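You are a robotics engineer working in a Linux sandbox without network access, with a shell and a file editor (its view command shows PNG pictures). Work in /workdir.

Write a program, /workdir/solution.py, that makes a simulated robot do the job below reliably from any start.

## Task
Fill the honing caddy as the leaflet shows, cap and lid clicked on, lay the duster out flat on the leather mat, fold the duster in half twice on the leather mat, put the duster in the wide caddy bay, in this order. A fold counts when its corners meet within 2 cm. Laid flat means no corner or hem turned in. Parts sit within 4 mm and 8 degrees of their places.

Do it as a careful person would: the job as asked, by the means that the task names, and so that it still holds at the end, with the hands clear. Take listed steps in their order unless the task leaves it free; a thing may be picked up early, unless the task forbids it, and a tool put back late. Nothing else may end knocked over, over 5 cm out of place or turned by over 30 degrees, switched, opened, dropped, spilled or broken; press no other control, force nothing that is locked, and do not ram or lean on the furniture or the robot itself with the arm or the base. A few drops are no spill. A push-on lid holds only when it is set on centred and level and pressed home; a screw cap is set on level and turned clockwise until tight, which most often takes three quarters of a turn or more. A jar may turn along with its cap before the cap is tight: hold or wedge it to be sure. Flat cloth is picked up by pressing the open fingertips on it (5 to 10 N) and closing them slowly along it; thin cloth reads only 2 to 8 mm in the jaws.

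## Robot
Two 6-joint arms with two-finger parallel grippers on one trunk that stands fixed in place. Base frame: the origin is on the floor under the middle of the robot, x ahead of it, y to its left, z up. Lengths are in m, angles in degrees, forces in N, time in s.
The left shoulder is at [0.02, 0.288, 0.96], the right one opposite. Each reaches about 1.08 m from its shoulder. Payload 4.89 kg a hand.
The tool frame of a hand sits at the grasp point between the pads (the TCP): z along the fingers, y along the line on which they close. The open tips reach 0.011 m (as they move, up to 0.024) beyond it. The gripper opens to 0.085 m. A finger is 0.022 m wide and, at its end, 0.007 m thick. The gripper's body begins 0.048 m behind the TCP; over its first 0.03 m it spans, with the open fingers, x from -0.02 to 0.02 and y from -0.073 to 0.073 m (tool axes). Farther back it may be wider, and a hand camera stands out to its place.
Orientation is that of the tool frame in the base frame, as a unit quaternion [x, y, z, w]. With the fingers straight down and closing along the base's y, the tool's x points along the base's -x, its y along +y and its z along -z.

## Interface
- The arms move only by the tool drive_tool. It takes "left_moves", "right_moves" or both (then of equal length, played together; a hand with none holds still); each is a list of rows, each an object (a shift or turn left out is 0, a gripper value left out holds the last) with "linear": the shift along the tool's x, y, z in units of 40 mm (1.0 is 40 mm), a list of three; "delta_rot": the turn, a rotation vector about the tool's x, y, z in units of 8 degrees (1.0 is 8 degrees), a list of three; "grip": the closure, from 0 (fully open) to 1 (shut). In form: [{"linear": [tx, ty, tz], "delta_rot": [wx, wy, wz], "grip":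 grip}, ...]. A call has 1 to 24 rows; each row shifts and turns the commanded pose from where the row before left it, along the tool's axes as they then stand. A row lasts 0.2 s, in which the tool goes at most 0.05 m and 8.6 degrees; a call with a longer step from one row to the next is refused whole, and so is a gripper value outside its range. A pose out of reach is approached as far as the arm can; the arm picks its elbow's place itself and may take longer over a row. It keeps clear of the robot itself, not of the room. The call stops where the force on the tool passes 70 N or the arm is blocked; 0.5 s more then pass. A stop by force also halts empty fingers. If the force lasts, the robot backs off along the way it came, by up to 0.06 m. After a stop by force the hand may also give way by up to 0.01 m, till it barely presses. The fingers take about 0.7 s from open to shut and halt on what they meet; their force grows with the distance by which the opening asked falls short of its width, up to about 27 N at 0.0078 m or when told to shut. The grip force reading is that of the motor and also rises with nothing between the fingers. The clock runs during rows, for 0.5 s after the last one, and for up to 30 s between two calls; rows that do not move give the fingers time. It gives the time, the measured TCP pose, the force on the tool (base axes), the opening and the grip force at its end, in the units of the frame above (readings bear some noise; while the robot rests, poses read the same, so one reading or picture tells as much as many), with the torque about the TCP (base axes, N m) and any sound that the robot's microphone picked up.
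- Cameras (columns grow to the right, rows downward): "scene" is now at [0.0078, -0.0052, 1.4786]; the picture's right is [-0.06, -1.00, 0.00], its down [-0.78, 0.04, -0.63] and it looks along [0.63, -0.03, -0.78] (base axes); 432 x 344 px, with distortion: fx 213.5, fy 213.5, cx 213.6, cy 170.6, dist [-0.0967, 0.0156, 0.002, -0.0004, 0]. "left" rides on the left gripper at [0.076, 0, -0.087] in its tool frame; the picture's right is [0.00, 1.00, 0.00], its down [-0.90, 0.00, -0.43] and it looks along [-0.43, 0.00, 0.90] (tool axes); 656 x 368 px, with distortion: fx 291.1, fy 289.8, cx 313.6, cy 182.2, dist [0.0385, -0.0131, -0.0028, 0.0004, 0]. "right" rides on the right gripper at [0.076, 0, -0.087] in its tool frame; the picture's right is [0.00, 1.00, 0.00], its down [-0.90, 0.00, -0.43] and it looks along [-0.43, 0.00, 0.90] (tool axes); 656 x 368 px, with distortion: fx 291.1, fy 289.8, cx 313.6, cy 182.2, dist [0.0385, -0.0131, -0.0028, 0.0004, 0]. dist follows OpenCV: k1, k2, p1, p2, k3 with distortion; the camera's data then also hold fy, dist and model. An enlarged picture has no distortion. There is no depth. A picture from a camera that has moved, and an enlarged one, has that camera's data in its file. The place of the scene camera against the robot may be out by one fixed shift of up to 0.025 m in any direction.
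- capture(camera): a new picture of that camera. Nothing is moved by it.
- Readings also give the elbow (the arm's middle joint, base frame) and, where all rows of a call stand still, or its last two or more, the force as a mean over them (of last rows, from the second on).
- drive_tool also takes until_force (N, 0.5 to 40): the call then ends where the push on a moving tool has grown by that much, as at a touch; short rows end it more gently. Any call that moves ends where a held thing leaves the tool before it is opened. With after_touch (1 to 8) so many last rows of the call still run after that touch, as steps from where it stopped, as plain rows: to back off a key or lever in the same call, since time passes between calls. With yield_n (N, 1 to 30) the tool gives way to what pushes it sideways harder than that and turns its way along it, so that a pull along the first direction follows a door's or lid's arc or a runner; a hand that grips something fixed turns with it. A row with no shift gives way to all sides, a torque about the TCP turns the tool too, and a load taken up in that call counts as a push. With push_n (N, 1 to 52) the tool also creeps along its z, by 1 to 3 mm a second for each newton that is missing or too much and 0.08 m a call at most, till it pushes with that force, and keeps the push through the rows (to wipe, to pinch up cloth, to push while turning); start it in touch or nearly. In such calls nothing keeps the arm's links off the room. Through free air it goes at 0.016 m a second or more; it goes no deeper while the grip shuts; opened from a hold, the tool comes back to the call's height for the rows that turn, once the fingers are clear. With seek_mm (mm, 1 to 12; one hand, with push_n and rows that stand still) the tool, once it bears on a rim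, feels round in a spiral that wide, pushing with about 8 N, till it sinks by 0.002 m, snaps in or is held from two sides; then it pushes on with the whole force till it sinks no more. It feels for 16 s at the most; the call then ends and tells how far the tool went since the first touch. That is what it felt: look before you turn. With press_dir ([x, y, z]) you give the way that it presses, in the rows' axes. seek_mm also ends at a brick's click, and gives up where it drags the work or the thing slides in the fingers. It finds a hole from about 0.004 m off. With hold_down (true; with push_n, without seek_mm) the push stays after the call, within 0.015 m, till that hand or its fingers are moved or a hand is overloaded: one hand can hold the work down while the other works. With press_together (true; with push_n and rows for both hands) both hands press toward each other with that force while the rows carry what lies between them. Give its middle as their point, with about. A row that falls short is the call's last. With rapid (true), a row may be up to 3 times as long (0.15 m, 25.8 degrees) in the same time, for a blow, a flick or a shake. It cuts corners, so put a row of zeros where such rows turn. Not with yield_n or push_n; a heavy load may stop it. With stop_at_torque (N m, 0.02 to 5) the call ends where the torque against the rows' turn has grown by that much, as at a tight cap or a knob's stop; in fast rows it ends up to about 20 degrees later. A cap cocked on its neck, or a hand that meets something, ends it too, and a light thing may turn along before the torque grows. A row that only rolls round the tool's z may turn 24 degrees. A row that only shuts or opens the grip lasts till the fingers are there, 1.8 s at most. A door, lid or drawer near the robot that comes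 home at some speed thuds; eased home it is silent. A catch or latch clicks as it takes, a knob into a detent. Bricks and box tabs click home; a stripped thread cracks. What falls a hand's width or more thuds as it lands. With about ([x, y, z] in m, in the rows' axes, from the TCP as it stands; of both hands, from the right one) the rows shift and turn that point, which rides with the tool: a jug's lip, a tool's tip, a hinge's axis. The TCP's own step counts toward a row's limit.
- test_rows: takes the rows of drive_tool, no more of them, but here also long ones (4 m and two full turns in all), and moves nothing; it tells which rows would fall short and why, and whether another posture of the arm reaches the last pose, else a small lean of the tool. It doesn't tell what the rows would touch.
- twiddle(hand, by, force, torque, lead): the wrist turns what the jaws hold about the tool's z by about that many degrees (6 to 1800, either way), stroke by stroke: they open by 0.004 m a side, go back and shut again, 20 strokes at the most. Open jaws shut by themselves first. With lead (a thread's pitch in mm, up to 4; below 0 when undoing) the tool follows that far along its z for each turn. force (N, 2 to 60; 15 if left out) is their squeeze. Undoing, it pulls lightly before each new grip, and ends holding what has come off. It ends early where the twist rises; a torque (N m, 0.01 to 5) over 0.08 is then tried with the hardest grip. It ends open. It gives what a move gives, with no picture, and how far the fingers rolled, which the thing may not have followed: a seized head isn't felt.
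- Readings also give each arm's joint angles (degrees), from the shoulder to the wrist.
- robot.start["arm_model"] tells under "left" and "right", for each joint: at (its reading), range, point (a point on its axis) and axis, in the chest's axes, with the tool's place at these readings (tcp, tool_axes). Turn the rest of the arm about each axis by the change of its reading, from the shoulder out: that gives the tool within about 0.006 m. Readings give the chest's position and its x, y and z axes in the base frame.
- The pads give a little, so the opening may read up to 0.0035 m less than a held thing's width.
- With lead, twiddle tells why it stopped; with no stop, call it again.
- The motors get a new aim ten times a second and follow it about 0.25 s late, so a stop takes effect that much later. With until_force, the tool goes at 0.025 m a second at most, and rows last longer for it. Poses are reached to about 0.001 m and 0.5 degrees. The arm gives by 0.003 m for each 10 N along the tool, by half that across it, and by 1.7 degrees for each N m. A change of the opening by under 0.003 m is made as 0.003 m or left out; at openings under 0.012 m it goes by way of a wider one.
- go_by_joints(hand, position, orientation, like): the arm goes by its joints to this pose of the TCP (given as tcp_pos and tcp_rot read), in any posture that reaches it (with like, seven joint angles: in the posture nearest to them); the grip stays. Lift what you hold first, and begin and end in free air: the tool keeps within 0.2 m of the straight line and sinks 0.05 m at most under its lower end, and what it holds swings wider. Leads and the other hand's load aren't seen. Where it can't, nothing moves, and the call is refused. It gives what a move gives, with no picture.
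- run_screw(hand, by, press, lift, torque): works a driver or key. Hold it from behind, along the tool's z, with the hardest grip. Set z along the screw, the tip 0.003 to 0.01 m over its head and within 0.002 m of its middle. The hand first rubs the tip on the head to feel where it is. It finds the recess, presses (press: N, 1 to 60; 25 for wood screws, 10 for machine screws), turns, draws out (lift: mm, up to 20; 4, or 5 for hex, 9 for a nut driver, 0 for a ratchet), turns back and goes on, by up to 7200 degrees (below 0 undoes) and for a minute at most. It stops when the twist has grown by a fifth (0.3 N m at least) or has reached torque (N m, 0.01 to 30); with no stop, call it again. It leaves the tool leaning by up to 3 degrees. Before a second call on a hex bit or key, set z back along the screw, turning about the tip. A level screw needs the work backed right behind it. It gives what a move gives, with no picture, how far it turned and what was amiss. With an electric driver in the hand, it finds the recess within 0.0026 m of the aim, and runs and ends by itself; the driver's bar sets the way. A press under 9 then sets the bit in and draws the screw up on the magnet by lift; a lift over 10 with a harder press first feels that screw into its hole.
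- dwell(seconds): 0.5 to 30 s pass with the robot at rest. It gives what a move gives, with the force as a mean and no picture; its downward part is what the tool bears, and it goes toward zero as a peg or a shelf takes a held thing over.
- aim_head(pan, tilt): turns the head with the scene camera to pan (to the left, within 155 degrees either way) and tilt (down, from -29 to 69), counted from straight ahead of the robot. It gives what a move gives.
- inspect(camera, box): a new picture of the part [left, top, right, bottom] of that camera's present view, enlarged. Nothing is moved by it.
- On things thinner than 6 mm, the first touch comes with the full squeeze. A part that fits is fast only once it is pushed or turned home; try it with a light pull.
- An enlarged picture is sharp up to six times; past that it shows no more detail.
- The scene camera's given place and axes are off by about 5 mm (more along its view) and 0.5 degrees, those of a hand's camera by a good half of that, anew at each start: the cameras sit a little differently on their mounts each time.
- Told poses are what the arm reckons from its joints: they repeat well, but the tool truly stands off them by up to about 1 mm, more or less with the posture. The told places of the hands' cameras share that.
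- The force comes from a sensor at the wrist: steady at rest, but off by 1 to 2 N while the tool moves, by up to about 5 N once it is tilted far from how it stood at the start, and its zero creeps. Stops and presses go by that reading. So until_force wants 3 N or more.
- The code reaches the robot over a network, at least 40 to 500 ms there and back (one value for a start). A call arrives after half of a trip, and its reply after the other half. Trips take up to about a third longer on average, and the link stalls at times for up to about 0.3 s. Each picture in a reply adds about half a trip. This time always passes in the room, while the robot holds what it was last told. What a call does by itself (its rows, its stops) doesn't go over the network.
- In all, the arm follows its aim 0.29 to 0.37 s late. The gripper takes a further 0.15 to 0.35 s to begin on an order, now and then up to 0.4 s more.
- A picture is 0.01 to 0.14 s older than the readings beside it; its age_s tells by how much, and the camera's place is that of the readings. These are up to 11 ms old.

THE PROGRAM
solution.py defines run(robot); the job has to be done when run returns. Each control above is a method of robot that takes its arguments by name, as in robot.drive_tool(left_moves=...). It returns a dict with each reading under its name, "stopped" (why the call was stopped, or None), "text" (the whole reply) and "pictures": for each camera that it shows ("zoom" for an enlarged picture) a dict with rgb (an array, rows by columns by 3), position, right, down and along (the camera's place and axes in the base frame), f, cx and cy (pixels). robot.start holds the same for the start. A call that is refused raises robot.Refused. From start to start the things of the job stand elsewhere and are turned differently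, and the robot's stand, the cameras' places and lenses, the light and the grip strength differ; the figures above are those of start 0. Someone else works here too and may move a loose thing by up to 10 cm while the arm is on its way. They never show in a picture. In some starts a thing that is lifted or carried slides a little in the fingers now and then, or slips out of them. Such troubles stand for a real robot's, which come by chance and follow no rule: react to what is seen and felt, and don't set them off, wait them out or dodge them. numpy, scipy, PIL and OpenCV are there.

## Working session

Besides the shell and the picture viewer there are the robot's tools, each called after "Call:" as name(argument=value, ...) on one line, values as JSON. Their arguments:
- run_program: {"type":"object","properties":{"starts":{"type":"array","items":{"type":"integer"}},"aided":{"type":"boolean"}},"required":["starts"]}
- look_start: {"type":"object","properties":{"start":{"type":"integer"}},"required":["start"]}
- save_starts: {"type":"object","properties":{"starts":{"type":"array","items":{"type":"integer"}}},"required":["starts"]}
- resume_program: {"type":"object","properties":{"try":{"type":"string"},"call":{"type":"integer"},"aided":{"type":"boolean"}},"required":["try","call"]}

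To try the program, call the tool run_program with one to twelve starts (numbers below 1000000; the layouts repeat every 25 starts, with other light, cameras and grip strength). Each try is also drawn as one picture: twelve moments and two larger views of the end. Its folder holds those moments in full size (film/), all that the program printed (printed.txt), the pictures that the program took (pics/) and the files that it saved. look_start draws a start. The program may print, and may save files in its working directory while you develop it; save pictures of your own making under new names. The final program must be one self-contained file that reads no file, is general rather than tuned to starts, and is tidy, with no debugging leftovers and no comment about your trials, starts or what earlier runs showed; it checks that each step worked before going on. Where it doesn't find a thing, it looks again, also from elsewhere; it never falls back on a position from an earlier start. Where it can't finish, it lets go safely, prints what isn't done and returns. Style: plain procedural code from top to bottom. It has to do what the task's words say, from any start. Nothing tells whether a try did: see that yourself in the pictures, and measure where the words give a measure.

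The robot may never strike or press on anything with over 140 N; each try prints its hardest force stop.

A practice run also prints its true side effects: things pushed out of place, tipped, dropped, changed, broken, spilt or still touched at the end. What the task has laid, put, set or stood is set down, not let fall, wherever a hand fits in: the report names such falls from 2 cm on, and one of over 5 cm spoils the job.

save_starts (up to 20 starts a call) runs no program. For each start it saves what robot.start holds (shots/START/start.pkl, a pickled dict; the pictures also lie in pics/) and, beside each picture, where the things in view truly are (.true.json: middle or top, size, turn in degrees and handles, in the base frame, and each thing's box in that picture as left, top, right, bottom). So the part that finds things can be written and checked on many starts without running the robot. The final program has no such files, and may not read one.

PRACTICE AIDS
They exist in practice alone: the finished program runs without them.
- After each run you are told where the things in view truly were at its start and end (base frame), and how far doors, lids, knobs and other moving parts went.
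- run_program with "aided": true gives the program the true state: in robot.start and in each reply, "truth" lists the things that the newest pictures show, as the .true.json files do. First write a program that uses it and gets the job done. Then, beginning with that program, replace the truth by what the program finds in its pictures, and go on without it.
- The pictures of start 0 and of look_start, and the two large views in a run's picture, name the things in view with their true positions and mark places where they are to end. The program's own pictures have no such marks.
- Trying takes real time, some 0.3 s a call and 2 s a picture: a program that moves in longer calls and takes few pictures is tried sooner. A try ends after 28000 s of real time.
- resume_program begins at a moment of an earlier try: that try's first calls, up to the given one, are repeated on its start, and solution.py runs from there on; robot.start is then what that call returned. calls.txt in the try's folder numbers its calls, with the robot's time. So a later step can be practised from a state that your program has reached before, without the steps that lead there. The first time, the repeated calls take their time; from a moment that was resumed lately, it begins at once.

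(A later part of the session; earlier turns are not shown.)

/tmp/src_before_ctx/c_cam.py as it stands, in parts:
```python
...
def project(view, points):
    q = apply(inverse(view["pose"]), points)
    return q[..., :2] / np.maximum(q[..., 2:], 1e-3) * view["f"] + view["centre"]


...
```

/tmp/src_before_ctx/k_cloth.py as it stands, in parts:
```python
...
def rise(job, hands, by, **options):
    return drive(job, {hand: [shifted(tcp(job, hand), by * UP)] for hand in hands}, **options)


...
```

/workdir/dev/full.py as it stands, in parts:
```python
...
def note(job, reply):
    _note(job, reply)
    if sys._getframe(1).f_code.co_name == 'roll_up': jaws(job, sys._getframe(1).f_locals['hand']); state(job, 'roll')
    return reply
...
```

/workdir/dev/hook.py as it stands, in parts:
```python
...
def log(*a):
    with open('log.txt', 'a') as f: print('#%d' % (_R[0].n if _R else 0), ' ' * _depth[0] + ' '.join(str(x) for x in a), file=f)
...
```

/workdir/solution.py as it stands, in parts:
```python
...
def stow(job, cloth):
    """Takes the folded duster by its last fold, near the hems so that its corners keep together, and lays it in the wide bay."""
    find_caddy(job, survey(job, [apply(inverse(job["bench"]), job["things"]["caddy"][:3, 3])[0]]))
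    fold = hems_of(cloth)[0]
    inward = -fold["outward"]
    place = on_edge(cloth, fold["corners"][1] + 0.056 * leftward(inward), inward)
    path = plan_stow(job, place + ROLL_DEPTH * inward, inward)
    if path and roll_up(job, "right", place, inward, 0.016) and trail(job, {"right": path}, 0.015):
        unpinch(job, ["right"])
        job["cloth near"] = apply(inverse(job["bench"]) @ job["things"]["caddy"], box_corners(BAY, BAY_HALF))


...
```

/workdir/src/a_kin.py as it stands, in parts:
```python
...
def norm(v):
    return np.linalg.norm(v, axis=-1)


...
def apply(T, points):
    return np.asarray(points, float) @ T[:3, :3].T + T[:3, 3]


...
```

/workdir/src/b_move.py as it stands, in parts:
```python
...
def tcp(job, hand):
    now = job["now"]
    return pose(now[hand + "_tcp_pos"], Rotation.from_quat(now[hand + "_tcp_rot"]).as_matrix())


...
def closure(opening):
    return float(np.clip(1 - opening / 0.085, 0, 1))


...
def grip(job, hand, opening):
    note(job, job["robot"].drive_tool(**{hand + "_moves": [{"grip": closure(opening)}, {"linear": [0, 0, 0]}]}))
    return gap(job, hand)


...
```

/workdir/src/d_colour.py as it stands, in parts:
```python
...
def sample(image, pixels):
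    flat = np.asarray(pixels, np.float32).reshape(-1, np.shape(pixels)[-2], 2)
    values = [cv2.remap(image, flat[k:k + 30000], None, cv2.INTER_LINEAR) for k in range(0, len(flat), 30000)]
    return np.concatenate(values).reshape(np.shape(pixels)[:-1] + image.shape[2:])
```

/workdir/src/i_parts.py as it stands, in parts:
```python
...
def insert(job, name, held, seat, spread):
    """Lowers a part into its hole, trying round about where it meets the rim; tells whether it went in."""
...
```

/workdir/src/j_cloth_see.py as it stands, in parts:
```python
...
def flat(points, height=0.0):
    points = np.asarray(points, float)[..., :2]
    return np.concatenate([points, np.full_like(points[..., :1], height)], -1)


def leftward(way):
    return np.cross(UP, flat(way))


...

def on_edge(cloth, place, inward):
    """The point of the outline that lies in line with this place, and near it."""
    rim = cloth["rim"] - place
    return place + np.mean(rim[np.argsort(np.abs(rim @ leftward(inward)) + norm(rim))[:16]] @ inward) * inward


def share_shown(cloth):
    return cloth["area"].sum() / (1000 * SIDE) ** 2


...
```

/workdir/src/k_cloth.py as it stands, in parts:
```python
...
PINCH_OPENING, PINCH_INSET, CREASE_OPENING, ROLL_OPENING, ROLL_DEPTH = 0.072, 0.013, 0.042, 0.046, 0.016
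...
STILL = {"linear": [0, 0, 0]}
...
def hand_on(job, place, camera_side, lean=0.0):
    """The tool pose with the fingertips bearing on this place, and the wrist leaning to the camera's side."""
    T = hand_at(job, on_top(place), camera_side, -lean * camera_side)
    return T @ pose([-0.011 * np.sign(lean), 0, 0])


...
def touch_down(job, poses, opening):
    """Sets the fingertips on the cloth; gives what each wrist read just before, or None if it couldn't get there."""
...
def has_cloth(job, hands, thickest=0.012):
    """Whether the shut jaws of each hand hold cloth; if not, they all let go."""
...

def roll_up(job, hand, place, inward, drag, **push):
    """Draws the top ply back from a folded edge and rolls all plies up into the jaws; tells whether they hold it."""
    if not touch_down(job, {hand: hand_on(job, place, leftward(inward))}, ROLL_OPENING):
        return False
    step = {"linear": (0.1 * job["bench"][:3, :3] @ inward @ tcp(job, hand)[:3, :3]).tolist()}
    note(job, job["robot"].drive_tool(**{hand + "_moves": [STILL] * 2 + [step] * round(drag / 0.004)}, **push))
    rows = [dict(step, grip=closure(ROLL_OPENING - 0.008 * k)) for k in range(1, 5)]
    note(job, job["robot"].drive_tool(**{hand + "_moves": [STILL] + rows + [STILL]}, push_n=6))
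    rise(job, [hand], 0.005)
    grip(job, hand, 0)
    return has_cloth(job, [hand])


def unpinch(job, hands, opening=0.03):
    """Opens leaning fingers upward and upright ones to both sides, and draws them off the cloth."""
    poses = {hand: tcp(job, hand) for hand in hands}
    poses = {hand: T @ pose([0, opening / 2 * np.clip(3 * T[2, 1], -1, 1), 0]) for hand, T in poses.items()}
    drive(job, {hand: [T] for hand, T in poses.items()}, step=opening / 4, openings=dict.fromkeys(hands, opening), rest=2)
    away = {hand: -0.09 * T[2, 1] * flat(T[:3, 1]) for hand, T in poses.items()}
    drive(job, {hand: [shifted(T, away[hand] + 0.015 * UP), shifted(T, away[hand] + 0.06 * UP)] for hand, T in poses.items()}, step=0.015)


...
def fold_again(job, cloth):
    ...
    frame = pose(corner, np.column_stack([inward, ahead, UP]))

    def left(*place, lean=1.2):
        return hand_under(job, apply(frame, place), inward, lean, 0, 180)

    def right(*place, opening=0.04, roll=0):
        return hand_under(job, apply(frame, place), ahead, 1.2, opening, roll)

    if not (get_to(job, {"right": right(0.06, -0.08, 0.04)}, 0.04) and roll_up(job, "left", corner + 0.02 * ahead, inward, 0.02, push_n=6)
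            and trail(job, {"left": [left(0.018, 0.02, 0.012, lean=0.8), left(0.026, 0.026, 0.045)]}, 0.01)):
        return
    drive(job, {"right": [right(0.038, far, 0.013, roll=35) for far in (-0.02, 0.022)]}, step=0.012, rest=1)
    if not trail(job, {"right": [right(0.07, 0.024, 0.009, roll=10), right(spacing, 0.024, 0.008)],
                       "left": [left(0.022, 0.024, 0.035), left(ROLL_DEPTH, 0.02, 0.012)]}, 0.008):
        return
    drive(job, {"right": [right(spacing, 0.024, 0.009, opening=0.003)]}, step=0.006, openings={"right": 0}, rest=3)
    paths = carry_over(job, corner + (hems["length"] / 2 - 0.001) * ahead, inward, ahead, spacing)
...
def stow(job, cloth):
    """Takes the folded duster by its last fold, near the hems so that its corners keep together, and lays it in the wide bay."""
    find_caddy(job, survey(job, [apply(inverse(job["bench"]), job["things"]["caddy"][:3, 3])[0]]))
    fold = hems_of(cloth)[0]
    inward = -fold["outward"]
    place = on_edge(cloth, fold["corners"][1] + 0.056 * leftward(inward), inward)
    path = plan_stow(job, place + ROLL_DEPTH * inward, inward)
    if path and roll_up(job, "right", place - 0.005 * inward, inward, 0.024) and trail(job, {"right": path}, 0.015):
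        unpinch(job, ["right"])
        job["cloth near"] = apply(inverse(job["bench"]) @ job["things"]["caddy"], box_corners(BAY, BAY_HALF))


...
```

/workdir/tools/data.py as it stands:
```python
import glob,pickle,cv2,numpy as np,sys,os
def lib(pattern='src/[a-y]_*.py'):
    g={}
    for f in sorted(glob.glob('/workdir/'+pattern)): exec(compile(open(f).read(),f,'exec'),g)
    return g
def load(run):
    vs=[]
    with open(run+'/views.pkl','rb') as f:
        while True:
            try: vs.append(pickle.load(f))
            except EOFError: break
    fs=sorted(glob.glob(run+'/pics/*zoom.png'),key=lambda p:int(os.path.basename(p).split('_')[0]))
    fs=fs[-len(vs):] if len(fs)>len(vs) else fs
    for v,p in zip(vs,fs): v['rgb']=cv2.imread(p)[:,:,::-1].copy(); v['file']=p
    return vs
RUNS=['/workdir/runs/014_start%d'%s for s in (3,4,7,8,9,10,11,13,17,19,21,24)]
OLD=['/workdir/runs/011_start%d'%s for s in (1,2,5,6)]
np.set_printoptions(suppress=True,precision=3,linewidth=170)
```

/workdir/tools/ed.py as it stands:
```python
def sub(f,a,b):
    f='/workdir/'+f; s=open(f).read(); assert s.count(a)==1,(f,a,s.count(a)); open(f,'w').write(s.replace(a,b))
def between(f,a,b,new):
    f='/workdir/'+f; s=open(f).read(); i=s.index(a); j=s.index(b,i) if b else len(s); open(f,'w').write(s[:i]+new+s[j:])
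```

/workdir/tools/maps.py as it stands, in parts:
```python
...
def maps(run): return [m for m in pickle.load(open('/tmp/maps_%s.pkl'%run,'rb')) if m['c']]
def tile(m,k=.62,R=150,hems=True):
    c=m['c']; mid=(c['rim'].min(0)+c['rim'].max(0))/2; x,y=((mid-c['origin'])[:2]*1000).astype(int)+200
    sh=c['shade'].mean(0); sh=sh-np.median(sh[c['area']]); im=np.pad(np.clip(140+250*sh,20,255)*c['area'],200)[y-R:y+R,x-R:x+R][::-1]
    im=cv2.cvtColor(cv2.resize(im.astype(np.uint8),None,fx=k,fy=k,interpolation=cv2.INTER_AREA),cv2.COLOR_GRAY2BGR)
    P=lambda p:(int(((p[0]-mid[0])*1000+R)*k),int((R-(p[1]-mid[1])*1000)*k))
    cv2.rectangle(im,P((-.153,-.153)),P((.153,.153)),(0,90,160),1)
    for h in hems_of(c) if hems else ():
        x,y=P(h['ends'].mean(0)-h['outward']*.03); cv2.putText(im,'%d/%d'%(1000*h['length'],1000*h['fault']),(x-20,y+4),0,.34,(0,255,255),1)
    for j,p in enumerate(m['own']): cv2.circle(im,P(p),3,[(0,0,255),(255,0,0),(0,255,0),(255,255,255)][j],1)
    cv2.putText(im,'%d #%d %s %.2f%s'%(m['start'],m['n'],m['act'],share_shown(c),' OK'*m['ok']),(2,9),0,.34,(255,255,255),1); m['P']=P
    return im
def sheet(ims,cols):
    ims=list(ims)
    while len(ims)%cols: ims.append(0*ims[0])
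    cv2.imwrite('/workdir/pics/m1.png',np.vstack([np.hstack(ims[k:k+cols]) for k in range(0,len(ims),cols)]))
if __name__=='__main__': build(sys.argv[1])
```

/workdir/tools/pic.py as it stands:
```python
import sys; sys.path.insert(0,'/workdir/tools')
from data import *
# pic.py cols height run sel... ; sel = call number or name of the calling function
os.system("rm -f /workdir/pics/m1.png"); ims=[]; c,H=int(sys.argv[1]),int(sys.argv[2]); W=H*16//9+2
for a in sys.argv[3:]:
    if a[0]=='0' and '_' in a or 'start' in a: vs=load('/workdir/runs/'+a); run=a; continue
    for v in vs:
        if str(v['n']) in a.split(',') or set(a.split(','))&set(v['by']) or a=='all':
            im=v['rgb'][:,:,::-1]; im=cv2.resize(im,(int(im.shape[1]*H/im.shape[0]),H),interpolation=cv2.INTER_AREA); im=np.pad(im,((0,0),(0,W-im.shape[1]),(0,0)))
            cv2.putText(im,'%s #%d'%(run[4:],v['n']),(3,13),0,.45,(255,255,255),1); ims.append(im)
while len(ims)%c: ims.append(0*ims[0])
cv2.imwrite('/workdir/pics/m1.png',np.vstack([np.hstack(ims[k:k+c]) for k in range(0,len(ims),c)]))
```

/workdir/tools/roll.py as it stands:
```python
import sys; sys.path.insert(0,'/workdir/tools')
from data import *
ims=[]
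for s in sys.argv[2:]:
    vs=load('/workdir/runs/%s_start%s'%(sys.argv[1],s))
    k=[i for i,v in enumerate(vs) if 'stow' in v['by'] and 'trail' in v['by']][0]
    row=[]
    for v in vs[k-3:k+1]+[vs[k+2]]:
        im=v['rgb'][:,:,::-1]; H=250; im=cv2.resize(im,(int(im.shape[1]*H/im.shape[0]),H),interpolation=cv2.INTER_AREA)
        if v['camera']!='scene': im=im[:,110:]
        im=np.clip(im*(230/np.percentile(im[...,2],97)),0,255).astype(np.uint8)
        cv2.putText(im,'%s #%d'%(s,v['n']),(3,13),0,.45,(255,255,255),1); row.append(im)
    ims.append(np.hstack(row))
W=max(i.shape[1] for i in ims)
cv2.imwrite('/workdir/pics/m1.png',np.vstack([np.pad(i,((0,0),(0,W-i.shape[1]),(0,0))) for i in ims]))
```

View /workdir/pics/m1.png

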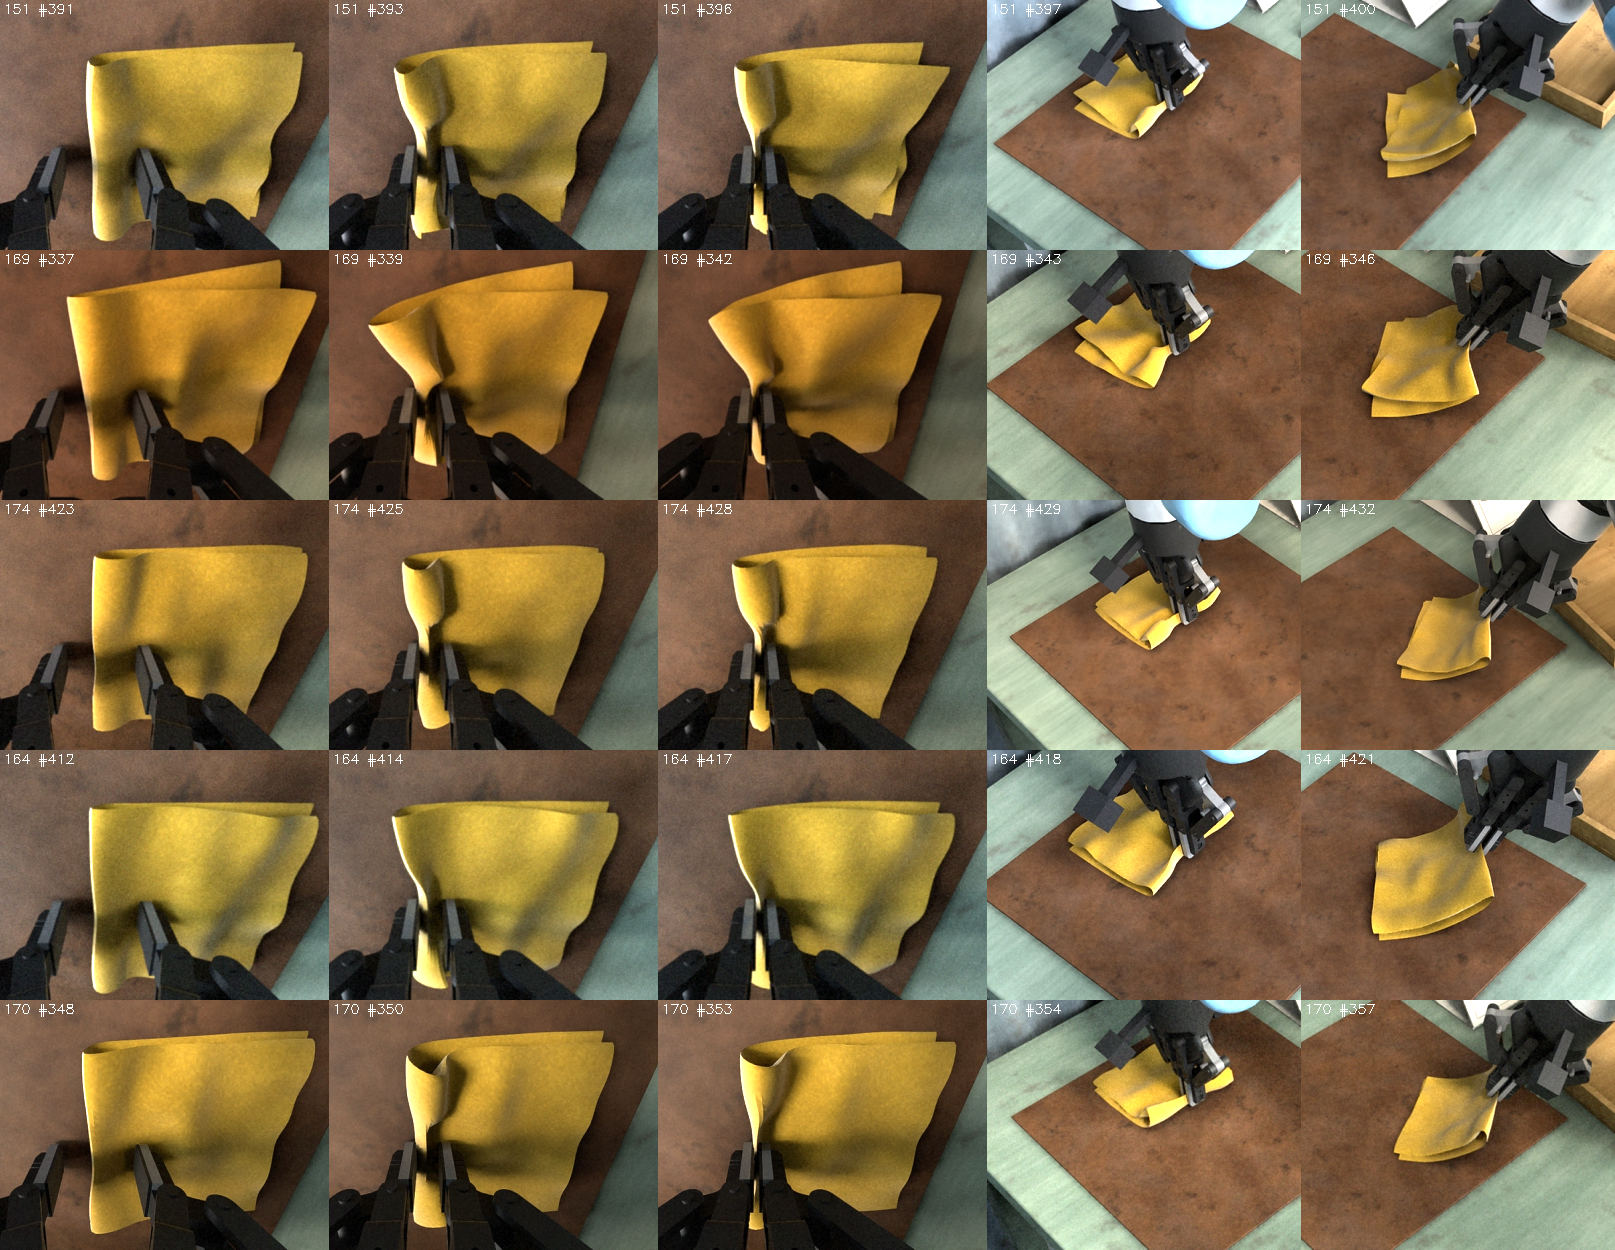

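```bash
cd /workdir; python - <<'E'
import sys; sys.path.insert(0,'/workdir/tools')
from ed import *
sub('src/k_cloth.py','roll_up(job, "right", place, inward, 0.016)','roll_up(job, "right", place - 0.005 * inward, inward, 0.024)')
E
python tools/maps.py 059; sed -n '/> fold_once/,/> shake_out/p' runs/059_start166/log.txt | cut -c1-210; python tools/pic.py 4 220 059_start166 $(seq -s, 311 358)
```

```text
#313 > fold_once
#314  . 629.9 {'rapid': True} r5 [566.5   3.1 836.2] F[-0.7 -0.5 -0.4] g42.0/0.0 
#315  . 633.7 {'rapid': True} l13 [730.8 152.9 833.8] F[0.4 0.9 0.2] g42.0/0.1 
#316  . 635.6 {} l5 [731.8 153.2 780.7] F[0.  0.3 0.6] g42.0/0.1 r5 [567.5   3.6 780. ] F[-0.8 -0.3 -0.1] g42.0/0.0 
#317  . 637.7 {'until_force': 5} r5 [567.4   3.9 766.7] F[-0.9 -0.2  1.6] g42.0/0.2 !! stopped in row 5 (right hand): touch
#318  . 639.7 {'until_force': 5} l5 [731.6 152.  766.7] F[-0.3  0.6  1.3] g42.0/0.1 !! stopped in row 5 (left hand): touch
#319  . 641.4 {'push_n': 8} l4 [731.7 151.9 766.4] F[-1.8  0.9  7.6] g42.3/1.3 r4 [567.3   3.9 766.5] F[-2.  -1.4  7. ] g42.0/0.3 
#320  . 650.6 {'push_n': 8} l8 [730.9 152.5 768.4] F[-2.8  1.6  7.9] g2.0/39.3 r8 [568.6   4.3 768.5] F[0.9 0.5 7.8] g2.4/5.1 
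#321  . 652.4 {} l4 [731.3 151.7 771.9] F[-1.6 -1.3 -0.3] g2.0/39.0 r4 [567.4   4.  773.1] F[1.  1.2 0.2] g2.0/4.4 
#321  PINCH ok r2.0/4N l2.0/39N
#322  . 658.1 {} l24 [757.3 138.3 851.8] F[-0.1 -1.4  0.5] g2.0/38.5 r24 [601.4 -17.7 851. ] F[-1.4 -0.6 -0.8] g2.0/3.5 
#323  . 661.2 {} l11 [677.4 217.9 769.1] F[ 0.6 -1.5  1. ] g2.0/38.6 r11 [522.8  62.3 767.1] F[-2.  -1.8 -0.3] g2.0/4.2 
#324  CLOTH down [[48,-129,8],[46,-124,6],[55,121,4],[53,118,5]] sides [  6 246   3 248] 0.47 top 24.0 real 1584
#325  . 663.4 {} l5 [684.7 211.7 780.6] F[ 0.7 -0.5  0.1] g29.9/0.1 r5 [528.6  55.  778.5] F[-2.7 -1.7 -0.7] g30.4/0.1 
#326  . 666.0 {} l8 [652.1 242.3 840.2] F[ 1.2 -0.4  0.6] g29.9/0.1 r8 [498.7  86.8 838.5] F[-2.8 -2.3 -1.4] g29.9/0.0 
#326 < fold_once None 
#327 . 669.1 {'rapid': True} l11 [ 330.   359.5 1030. ] F[ 0.3  0.4 -0.1] g29.9/0.0 
#328 . 671.5 {'rapid': True} r7 [ 691.1   30.4 1070. ] F[-0.2  0.4  0.1] g84.8/0.0 
#330 . 673.6 {'rapid': True} r4 [ 601.3  120.3 1069.7] F[-0.9 -1.2  0.1] g84.8/0.1 
#331 CLOTH seen [[48,-129,9],[46,-124,6],[55,121,4],[53,118,5]] sides [  6 246   3 248] 0.48 top 18.0 real 1608
#331 SEEN area 0.49 110/2 249/7 126/3 245/7 XY [  5 246   3 248 250 243] 3D 250
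#331 STAGE folded once
#331 > fold_again
#332  . 677.0 {'rapid': True} r9 [498.1 -54.6 812.9] F[-3.8  1.4  1.6] g39.9/0.0 
#332  > roll_up left
#333   . 680.2 {'rapid': True} l11 [532.9  60.8 834.3] F[0.  0.4 0.8] g46.1/0.0 
#334   . 682.1 {} l5 [531.8  59.9 779.9] F[0.4 0.4 0.3] g46.1/0.0 
#335   . 684.1 {'until_force': 5} l5 [533.1  60.3 766.4] F[0.  0.2 1.6] g46.1/0.1 !! stopped in row 5 (left hand): touch
#336   . 686.4 {'push_n': 6} l7 [546.1  46.7 765.1] F[-2.4  3.2  5.4] g46.7/1.9 
#337   CLOTH roll [[54,-128,7],[46,-124,4],[55,121,4],[53,118,5]] sides [  9 246   3 246] 0.48 top 18.0 real 1639
#338   . 689.1 {'push_n': 6} l6 [557.1  35.1 768.9] F[-2.9  4.9  8.6] g13.9/2.6 
#339   CLOTH roll [[61,-128,7],[46,-124,4],[51,120,4],[50,118,5]] sides [ 16 245   3 246] 0.46 top 26.0 real 1656
#340   . 690.5 {} l1 [557.7  33.9 770.9] F[0.2 1.3 0.3] g13.6/0.1 
#341   . 696.6 {} l2 [558.1  34.  772. ] F[1.8 0.5 3.1] g2.4/17.2 
#341   PINCH ok l2.4/17N
#341  < roll_up True 
#342  . 699.5 {} l10 [541.2  59.4 803. ] F[ 1.2 -1.   0.7] g2.4/16.5 
#343  . 702.7 {} r11 [562.4  21.1 782.9] F[-4.5  1.2  1.7] g39.9/0.0 
#344  . 705.4 {} l9 [531.   62.8 770.5] F[ 1.  -0.4  1.7] g2.4/16.1 r9 [593.6  -6.4 781. ] F[-4.3  2.   2. ] g39.9/0.0 
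#345  . 707.5 {} r6 [583.7 -14.5 768.5] F[-4.3  1.8  1.6] g2.0/38.3 
#345  PINCH ok r2.0/38N l2.4/17N
#346  . 713.9 {} l24 [667.4 186.3 805.5] F[ 1.8 -4.6  2.6] g2.0/38.9 r24 [714.  102.8 814.7] F[-2.8  3.8  0. ] g2.0/38.9 
#347  . 715.8 {} l5 [683.2 195.9 772.7] F[ 1.7 -6.4  4.1] g2.4/38.8 r5 [724.4 113.8 784.7] F[-4.1  6.   1.3] g2.0/38.5 
#348  . 717.7 {} r5 [740.7 126.  785.9] F[-2.2  0.3  1. ] g44.9/0.1 
#349  . 720.6 {} r10 [761.3 147.9 824.3] F[-1.4  0.1  0.4] g44.9/0.2 
#350  CLOTH down [[34,134,4],[30,95,28],[51,104,4],[49,106,4]] sides [46 33  2 32] 0.26 top 30.0 real 1861
#351  . 722.8 {} l5 [687.9 189.2 782.6] F[ 1.1 -0.2  0.5] g29.9/0.1 
#352  . 725.2 {} l7 [664.4 227.6 843.3] F[ 0.7 -0.7  1. ] g29.9/0.2 
#352 < fold_again None 
#353 . 727.6 {'rapid': True} l7 [ 331.8  360.8 1031.4] F[0.3 0.6 0.1] g29.9/0.2 
#354 . 730.3 {'rapid': True} r9 [ 690.    44.7 1066.2] F[-0.5  0.   0.7] g84.8/0.2 
#356 . 732.4 {'rapid': True} r4 [ 600.   133.  1065.8] F[-1.3 -1.4  0. ] g84.8/0.1 
#357 CLOTH seen [[34,136,4],[34,70,20],[51,104,4],[49,106,4]] sides [68 42  2 34] 0.26 top 38.0 real 1893
#357 SEEN area 0.24 121/4 135/15 123/11 99/5 XY [66 38  2 34 36 39] 3D 68
#357 > shake_out
```

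View /workdir/pics/m1.png

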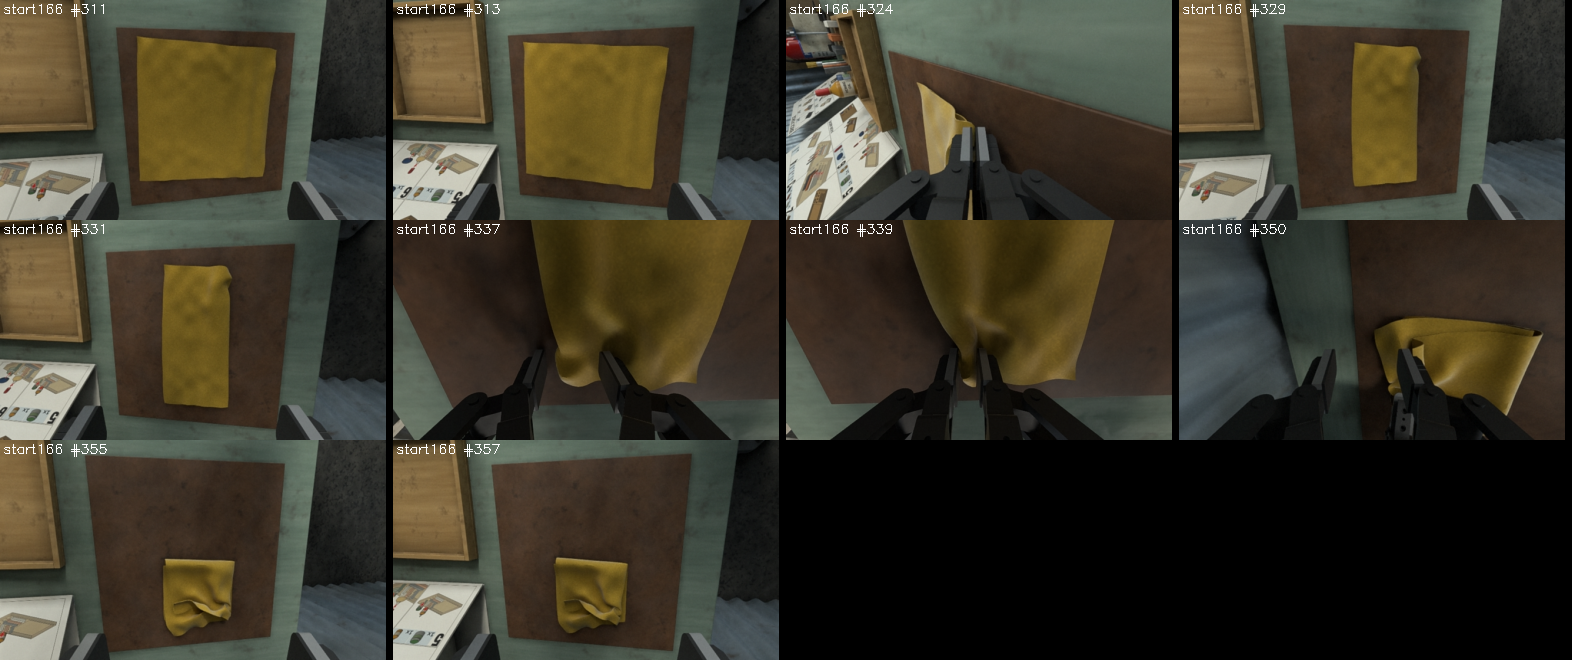

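```bash
cd /workdir; for d in runs/05[6789]_*; do python - $d <<'E'
import sys,re,numpy as np
L=open(sys.argv[1]+'/log.txt').read().split('\n')
R=np.array([[1,-1,0],[1,1,0],[0,0,2**.5]])/2**.5
for i,l in enumerate(L):
    if '> fold_again' in l:
        seen=[x for x in L[:i] if 'SEEN' in x][-1].split('XY')[0].split()[4:]
        j=next((k for k in range(i,len(L)) if 'SEEN' in L[k]),None)
        if j is None: continue
        p=[k for k in range(i,j) if 'PINCH' in L[k]]
        if len(p)<2: continue
        F=lambda l:[(R@np.array(x.split(),float)).round().astype(int) for x in re.findall(r'F\[([^\]]*)\]',l)]
        print(sys.argv[1][5:].replace('_start',' '),seen[0],seen[2],' '.join(L[p[1]].split()[3:]).ljust(20),*[str(x[0]).ljust(11) for x in (F(L[p[1]+1]),F(L[p[1]+2]))],L[j].split()[-1], 'slip'*any('left the tool' in x for x in L[i:j]))
E
done
```

```text
056 110 122/5 123/10 r2.9/1N l2.0/44N     [ 3 -1  2]  [ 5 -2  3]  12 slip
056 111 123/3 123/4 r1.9/44N l1.9/44N    [ 2 -7  2]  [ 5 -7  4]  9 slip
056 114 123/1 123/5 r2.9/1N l1.9/30N     [ 1  3 -2]  [ 2  2 -2]  8 slip
056 116 123/5 119/7 r2.8/1N l2.0/25N     [0 2 2]     [0 0 3]     12 slip
056 117 123/3 123/3 r2.1/25N l2.1/25N    [ 4 -4  2]  [ 6 -4  3]  9 slip
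056 119 123/6 122/5 r1.9/41N l1.9/41N    [ 4 -1  1]  [ 7 -3  3]  13 slip
056 120 122/2 124/5 r2.1/35N l2.1/35N    [4 2 5]     [7 0 6]     8 
057 122 122/2 123/6 r2.0/31N l2.0/30N    [ 1 -1  4]  [ 5 -5  5]  10 slip
057 123 122/4 122/6 r2.0/41N l2.4/6N     [ 0 -2  1]  [ 3 -3  2]  12 
057 125 121/4 122/8 r2.0/40N l2.0/40N    [ 2 -2  1]  [ 4 -3  4]  17 
057 126 121/6 121/6 r1.5/43N l2.4/43N    [-2 -1  3]  [-2 -1  3]  37 
057 127 122/2 121/6 r2.4/20N l2.0/20N    [ 2 -2 -2]  [ 4 -2  1]  18 slip
057 128 121/6 122/5 r2.1/31N l1.5/30N    [ 3 -1  1]  [ 5 -3  2]  16 slip
057 129 120/4 124/4 r2.1/42N l2.1/42N    [ 2 -1 -1]  [ 6 -4  1]  12 
057 130 122/2 123/5 r1.9/22N l1.9/22N    [-1 -2 -1]  [ 2 -4  0]  16 
057 131 121/4 123/4 r2.0/23N l2.0/23N    [ 2 -3  2]  [ 4 -5  3]  19 
057 132 122/3 123/3 r2.0/23N l2.0/23N    [4 0 2]     [ 8 -4  4]  15 
057 133 122/5 125/8 r2.0/44N l2.0/42N    [3 1 4]     [ 6 -2  5]  10 slip
058 122 121/3 123/4 r2.0/31N l2.0/31N    [ 0 -1  4]  [ 5 -4  6]  14 
058 125 124/1 122/3 r2.0/40N l2.0/40N    [1 0 1]     [ 6 -4  3]  16 slip
058 128 123/2 122/5 r2.1/31N l2.1/30N    [1 0 0]     [ 4 -3  2]  14 slip
058 129 120/2 123/5 r2.1/41N l2.1/6N     [ 1  0 -1]  [ 4 -3  0]  20 
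058 130 121/8 123/2 r1.9/22N l1.9/22N    [-3 -1 -2]  [ 1 -3  0]  15 slip
058 133 120/2 125/3 r2.0/43N l2.0/43N    [3 1 3]     [ 7 -2  4]  8 
058 134 121/3 123/4 r1.9/41N l1.9/42N    [ 3 -2  3]  [ 5 -4  4]  23 slip
058 136 122/4 122/4 r2.4/32N l2.1/32N    [ 2 -2  1]  [ 4 -3  3]  10 slip
058 137 121/4 124/4 r2.0/28N l2.0/29N    [ 4 -5  3]  [ 6 -5  5]  21 slip
059 151 120/5 124/3 r2.1/20N l2.1/21N    [ 5 -3  4]  [ 8 -6  6]  18 
059 164 120/4 121/6 r2.0/31N l2.0/30N    [ 6 -1  4]  [ 8 -2  5]  10 slip
059 166 110/2 126/3 r2.0/38N l2.4/17N    [ 5 -2  3]  [ 6 -3  4]  68 
059 167 123/3 122/6 r1.9/29N l1.9/29N    [1 0 2]     [ 3 -3  3]  9 
059 168 122/4 122/5 r2.0/30N l2.0/9N     [ 0 -3  1]  [ 3 -5  3]  8 
059 169 122/3 122/4 r2.0/23N l2.0/24N    [ 4 -3 -1]  [ 5 -3  1]  18 
059 170 122/3 124/3 r2.4/35N l1.9/34N    [ 5 -2 -4]  [ 7 -3 -2]  8 
059 174 123/3 120/11 r2.2/29N l2.2/29N    [ 4 -2  1]  [ 8 -5  4]  12 slip
```

```bash
cd /workdir; python - <<'E'
import sys; sys.path.insert(0,'/workdir/tools')
from ed import *
f='src/k_cloth.py'
s=open(f).read(); a=s.index('def roll_up('); b=s.index('def unpinch(')
s=s[:a]+'''def roll_up(job, hand, place, inward):
    """Draws the top ply lightly back from a folded edge and rolls all plies up into the jaws; tells whether they hold it."""
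    if not touch_down(job, {hand: hand_on(job, place - 0.005 * inward, leftward(inward))}, ROLL_OPENING):
        return False
    step = {"linear": (0.1 * job["bench"][:3, :3] @ inward @ tcp(job, hand)[:3, :3]).tolist()}
    note(job, job["robot"].drive_tool(**{hand + "_moves": [step] * 6}))
    rows = [dict(step, grip=closure(ROLL_OPENING - 0.008 * k)) for k in range(1, 5)]
    note(job, job["robot"].drive_tool(**{hand + "_moves": [STILL] + rows + [STILL]}, push_n=6))
    rise(job, [hand], 0.005)
    grip(job, hand, 0)
    return has_cloth(job, [hand])


'''+s[b:]
open(f,'w').write(s)
sub(f,'inward, 0.02, push_n=6)','inward)')
sub(f,'place - 0.005 * inward, inward, 0.024)','place, inward)')
E
cat > tools/lays.py <<'E'
import sys; sys.path.insert(0,'/workdir/tools')
from maps import *
# lays.py RUN px cols starts : top views of the flatten sequence with the next pinch places
run,px,cols=sys.argv[1],int(sys.argv[2]),int(sys.argv[3]); M=maps(run); ims=[]; R=.19
for s in sys.argv[4:]:
    d='/workdir/runs/%s_start%s'%(run,s); V=load(d); L=open(d+'/log.txt').read().split('\n'); row=[]
    for m in [m for m in M if m['start']==int(s)][:cols]:
        v=[v for v in V if v['n']<=m['n']][-1]; c=m['c']; mid=(c['rim'].min(0)+c['rim'].max(0))/2
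        g=np.linspace(-R,R,px); grid=mid+flat(np.dstack(np.meshgrid(g,-g)))
        im=sample(cv2.GaussianBlur(v['rgb'],(0,0),1).astype(np.float32),project(v,apply(m['job']['bench'],grid))); im=np.ascontiguousarray(np.clip(im*225/np.percentile(im[...,0],96),0,255).astype(np.uint8)[:,:,::-1])
        P=lambda p:tuple((((p-mid)[:2]*[1,-1]/R/2+.5)*px).astype(int))
        for j,p in enumerate(m['own']): cv2.circle(im,P(p),3,[(0,0,255),(255,0,0),(0,160,0),(0,0,0)][j],-1)
        for l in L:
            if l.startswith('#%d '%m['n']) and 'PLAN (' in l:
                pl=eval(l.split('PLAN ')[1])
                for h,p in pl[2].items(): cv2.circle(im,P(np.array(p)/1000),7,(255,255,255) if h=='left' else (255,255,0),1)
        cv2.putText(im,'%d #%d %s %.2f'%(m['start'],m['n'],m['act'],share_shown(c)),(2,11),0,.42,(255,255,255),1); row.append(im)
    ims+=row+[0*row[0]]*(cols-len(row))
sheet(ims,cols)
E
python tools/lays.py 059 270 6 152 163 165 164 171
```

```text
(no output)
```

View /workdir/pics/m1.png

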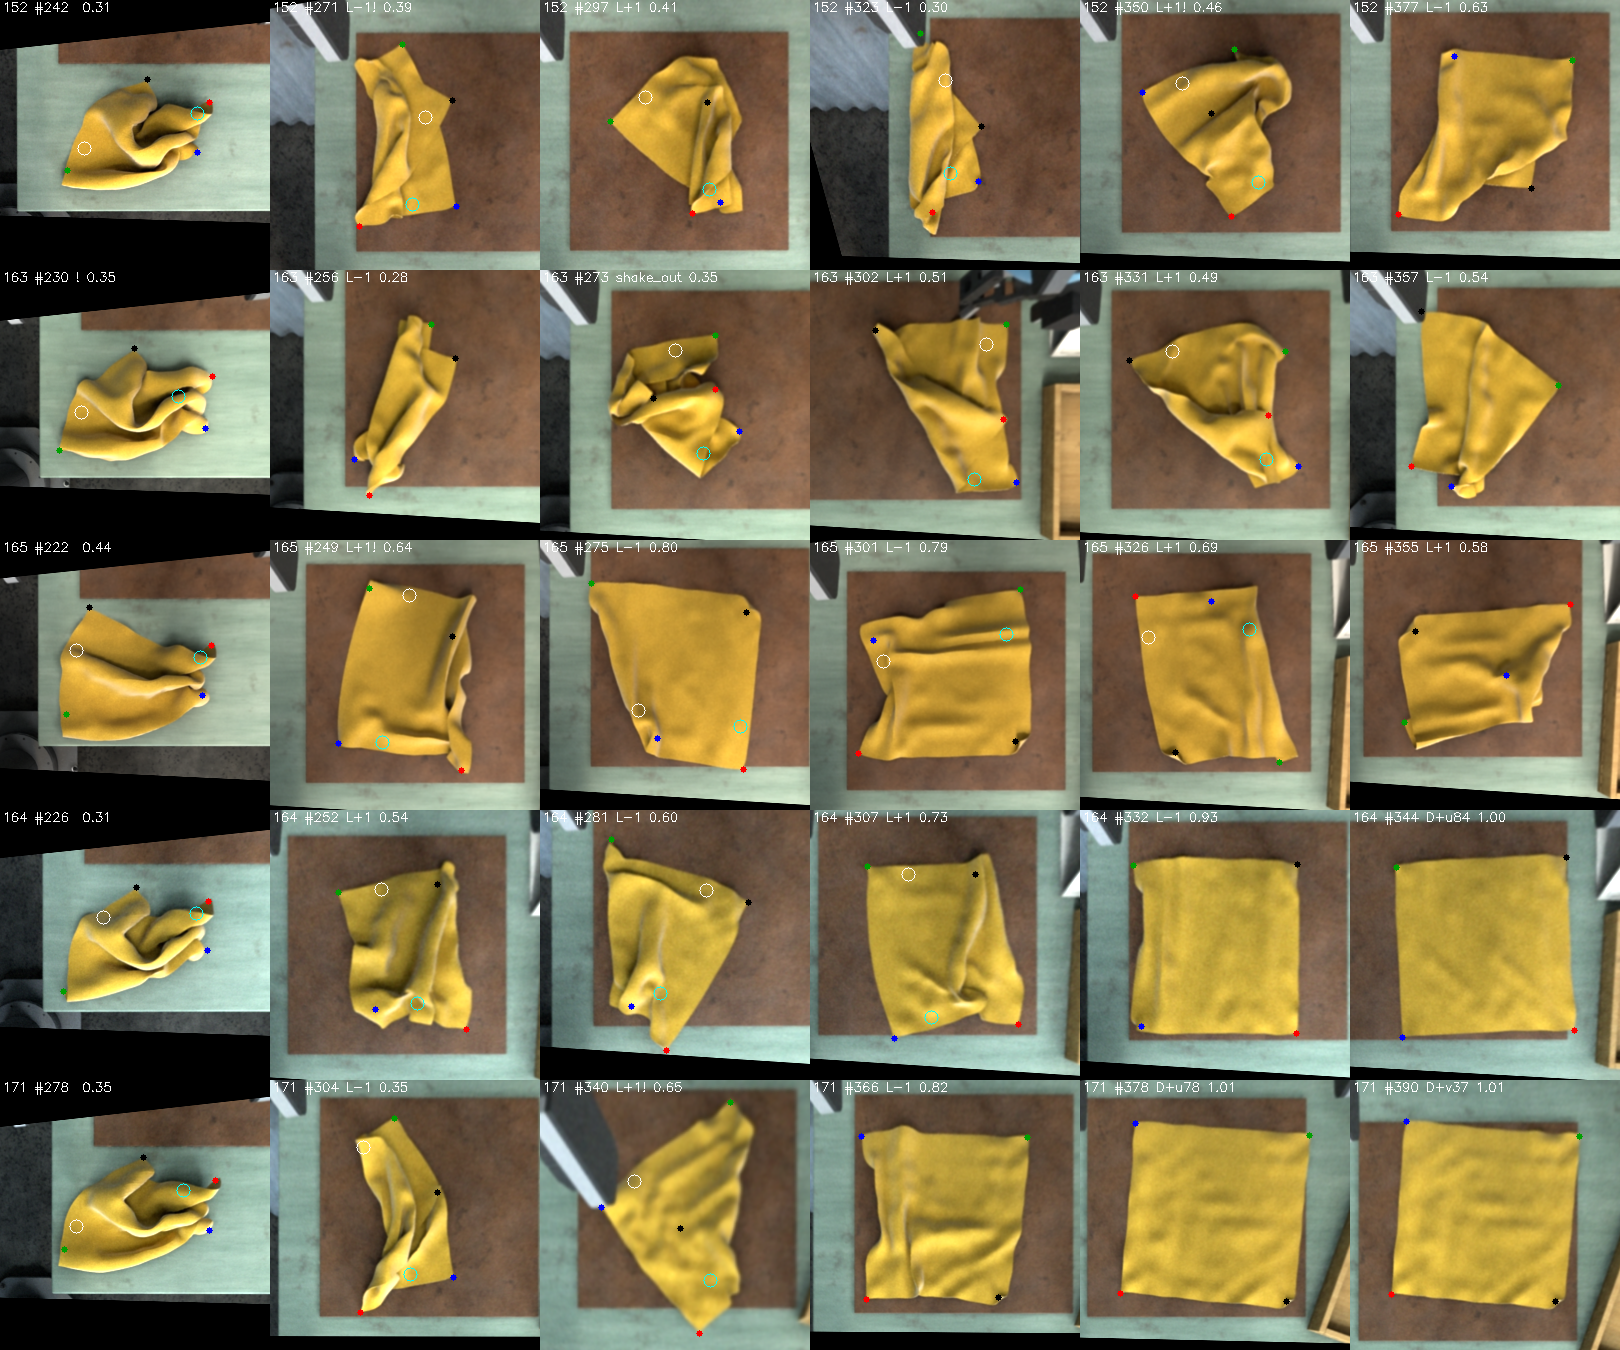

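```bash
cd /workdir; for r in 051 056 057; do python tools/maps.py $r & done; wait; cat > dev/t_first.py <<'E'
import sys; sys.path.insert(0,'/workdir/tools')
from maps import *
def seqs(runs):
  for run in runs:
    M=maps(run)
    for s in sorted({m['start'] for m in M}):
        ms=[m for m in M if m['start']==s]; L=open('/workdir/runs/%s_start%d/log.txt'%(run,s)).read().split('\n')
        k=next((i for i,m in enumerate(ms) if m['ok']),None)
        ms=ms[:None if k is None else k+1]
        for m in ms:
            m['run']=run; m['plan']=next((eval(l.split('PLAN ')[1]) for l in L if l.startswith('#%d '%m['n']) and 'PLAN (' in l),None)
        yield ms,k is not None
if __name__=='__main__':
  for ms,ok in seqs(sys.argv[1:]):
    out=[]
    for a,b in zip(ms,ms[1:]):
        t=b['act']
        if a['plan']:
            t='L'
            for h in ('left','right'):
                d=norm((a['own']-np.array(a['plan'][2][h])/1000)[:,:2]); t+='rbgk'[d.argmin()] if d.min()<.075 else '?'
        out.append('%s:%d'%(t if t[0]=='L' else t[:3].replace('D',''),100*share_shown(b['c'])))
    print(ms[0]['run'],ms[0]['start'],'%d'%(100*share_shown(ms[0]['c'])),*out,'OK' if ok else '...')
E
python dev/t_first.py 051 056 057 058 059
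```

```text
051 73 33 Lkg:51 Lrb:54 Lkr:86 -u:95 +u:97 +u:91 +v:96 +u:99 S2:100 OK
051 74 36 Lkg:65 Lrb:68 Lkg:75 -v:86 +u:93 -v:98 +v:101 +v:100 OK
051 75 37 Lkb:47 Lgk:92 -u:101 +u:101 OK
051 76 39 Lbg:45 Lkg:53 Lrb:57 Lkr:73 Lbr:69 Lbg:76 -v:98 -u:98 +v:99 +u:101 +v:98 -u:101 +u:101 OK
051 78 37 Lkb:45 Lgk:81 -u:99 +u:101 OK
051 79 35 Lkr:67 Lgk:84 +v:92 -u:100 +u:102 OK
051 80 32 Lk?:69 Lrb:77 -u:100 +u:102 OK
051 81 42 Lkr:62 Lkr:59 Lgk:85 -u:96 +u:95 -u:100 +u:101 OK
051 82 38 Lkb:53 Lgk:87 -u:100 +u:101 OK
051 83 41 Lkr:63 Lgb:70 +u:76 Lkr:92 -u:100 OK
051 84 39 Lkr:75 -u:84 -u:84 Lgk:91 -u:101 +u:102 OK
051 85 43 Lkr:57 Lgr:42 Lgk:73 -v:93 +v:93 -u:97 Lbr:33 Lgk:54 Lbk:69 Lgr:58 Lgk:89 -u:100 +u:102 OK
056 110 44 Lkr:54 Lkb:66 Lkb:79 -u:96 +u:100 +v:99 S2:97 +v:97 -v:100 +u:100 S2:99 S2:100 OK
056 111 40 Lkg:71 +u:93 +v:99 -v:101 -u:101 OK
056 112 33 Lkr:16 Lgb:18 Lrb:40 Lgk:42 Lrb:21 Lrk:15 Lrk:21 Lrg:22 Lkk:22 Lgg:27 ...
056 113 34 Lgr:30 Lkg:21 Lkg:38 Lrk:51 Lgk:51 Lgk:29 Lbk:34 Lgr:61 Lgk:66 Lbk:54 ...
056 114 31 Lkr:64 Lgk:82 -u:100 +u:102 OK
056 115 44 Lkr:37 Lkr:25 Lkg:43 Lkr:39 Lkb:35 Lgr:22 Lgr:26 Lrb:23 Lbg:36 Lgk:29 Lrb:27 ...
056 116 37 Lkr:68 Lgb:40 Lgk:26 Lrg:34 Lbk:22 Lbg:28 Lrg:23 Lbg:30 Lrk:80 +v:87 -u:94 +u:101 OK
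056 117 43 Lkg:75 +v:83 +v:85 +v:85 L?g:90 +u:102 -u:102 OK
056 118 36 Lkb:35 Lbk:56 Lgk:32 Lgk:48 Lrg:47 Lkg:20 Lkb:55 Lkb:39 Lgb:27 Lkr:16 Lbg:16 Lbr:16 Lbg:16 Lbr:16 Lbr:16 Lbr:16 Lbg:16 ...
056 119 44 Lkr:67 Lgb:83 +u:101 +v:101 OK
056 120 40 Lkg:88 +u:102 OK
056 121 35 Lgr:39 Lgb:65 Lrb:26 Lbg:25 Lkg:28 Lkb:29 Lkg:32 Lkb:24 Lrg:14 Lrb:21 Lrr:24 ...
057 122 39 Lkg:68 Lrb:86 -u:100 +u:103 OK
057 123 33 Lkg:51 Lgb:65 Lkb:98 -u:100 OK
057 125 37 Lkb:56 Lgk:87 -u:100 OK
057 126 36 Lkb:44 Lgk:74 -v:83 Lbr:86 -v:96 Lgk:98 -u:100 +u:103 S2:101 OK
057 127 30 Lgr:37 Lgr:61 Lgk:76 +v:96 +u:98 -v:100 -v:100 +u:100 Lrk:88 +u:98 -u:101 -v:101 -u:99 +u:101 -u:100 -v:100 Lbg:78 -u:97 -v:98 Lrb:78 -u:97 +v:99 +u:102 -v:103 -v:102 +u:102 OK
057 128 37 Lkb:47 Lgk:91 -u:95 +u:101 OK
057 129 35 Lkr:68 Lbr:79 +u:91 +v:94 +v:99 -v:99 +u:99 -u:101 OK
057 130 32 Lkg:73 +u:91 +v:97 -u:100 Lrb:97 -v:101 +v:103 OK
057 131 42 Lkg:68 Lkr:78 -v:90 -u:97 +v:94 +v:95 Lkr:89 -u:99 +u:102 OK
057 132 38 Lkg:77 +u:92 +v:97 S2:83 Lrb:89 +v:98 -v:100 +u:99 +v:99 -v:99 +v:101 -v:100 +u:100 -u:101 Lk?:95 +u:100 S2:100 S2:100 OK
057 133 41 Lkr:48 Lbr:66 Lgk:86 -u:100 +u:102 OK
058 102 30 Lgr:40 Lkb:45 Lgk:73 -u:82 +u:99 ...
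058 122 39 Lkg:77 +u:86 +u:89 Lrb:88 -u:100 +u:102 +v:102 -v:102 OK
058 123 33 Lkg:64 Lrb:68 Lkg:78 +v:83 +u:97 S2:100 S2:96 -u:101 ...
058 125 37 Lkb:50 Lgk:86 -v:98 +v:101 S2:101 OK
058 128 37 Lkb:51 Lgk:80 -u:98 -v:99 +u:101 +v:102 OK
058 129 35 Lkr:76 Lbr:89 +u:98 Lgk:91 -u:100 +u:101 OK
058 130 32 Lk?:51 Lrb:69 Lkr:69 Lkr:96 -u:99 +u:96 +v:96 -u:100 +u:101 OK
058 133 41 Lkr:72 Lbr:92 +u:100 +u:99 +u:100 Lgk:81 -u:100 +u:102 OK
058 134 39 Lkr:80 -u:98 +u:102 OK
058 135 43 Lkr:61 Lgb:69 Lkb:83 Lbr:71 +u:88 +v:92 ...
058 136 40 Lkg:89 +u:100 OK
058 137 33 Lkr:68 Lgb:60 Lkb:93 -u:101 +v:102 OK
059 151 43 L?g:74 +u:91 +v:98 -u:100 OK
059 152 30 Lgr:39 Lkb:41 Lgb:29 L?b:45 Lkr:62 ...
059 163 34 Lgr:27 sha:34 Lgb:50 Lgb:48 Lkb:53 ...
059 164 31 Lkr:53 Lgb:59 Lkb:72 Lgb:93 +u:100 -u:100 OK
059 165 44 Lkr:63 Lgb:79 Lbr:79 Lbg:69 Lrb:57 ...
059 166 37 Lkr:69 Lgb:87 Lgb:90 +u:101 +v:101 -u:101 OK
059 167 43 Lkg:83 +v:93 +u:100 S3:101 OK
059 168 36 Lkb:49 Lgk:77 -u:98 +u:99 -u:100 OK
059 169 44 Lkr:67 Lgb:84 +u:101 -u:102 OK
059 170 40 Lkg:79 +u:100 -u:100 OK
059 171 35 Lgr:35 Lgb:64 Lb?:82 +u:100 +v:101 -u:102 +v:99 -u:98 +u:99 -u:99 +u:101 -v:100 ...
059 174 36 Lkg:68 Lrb:81 -u:100 +u:102 +v:102 S2:102 OK
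```

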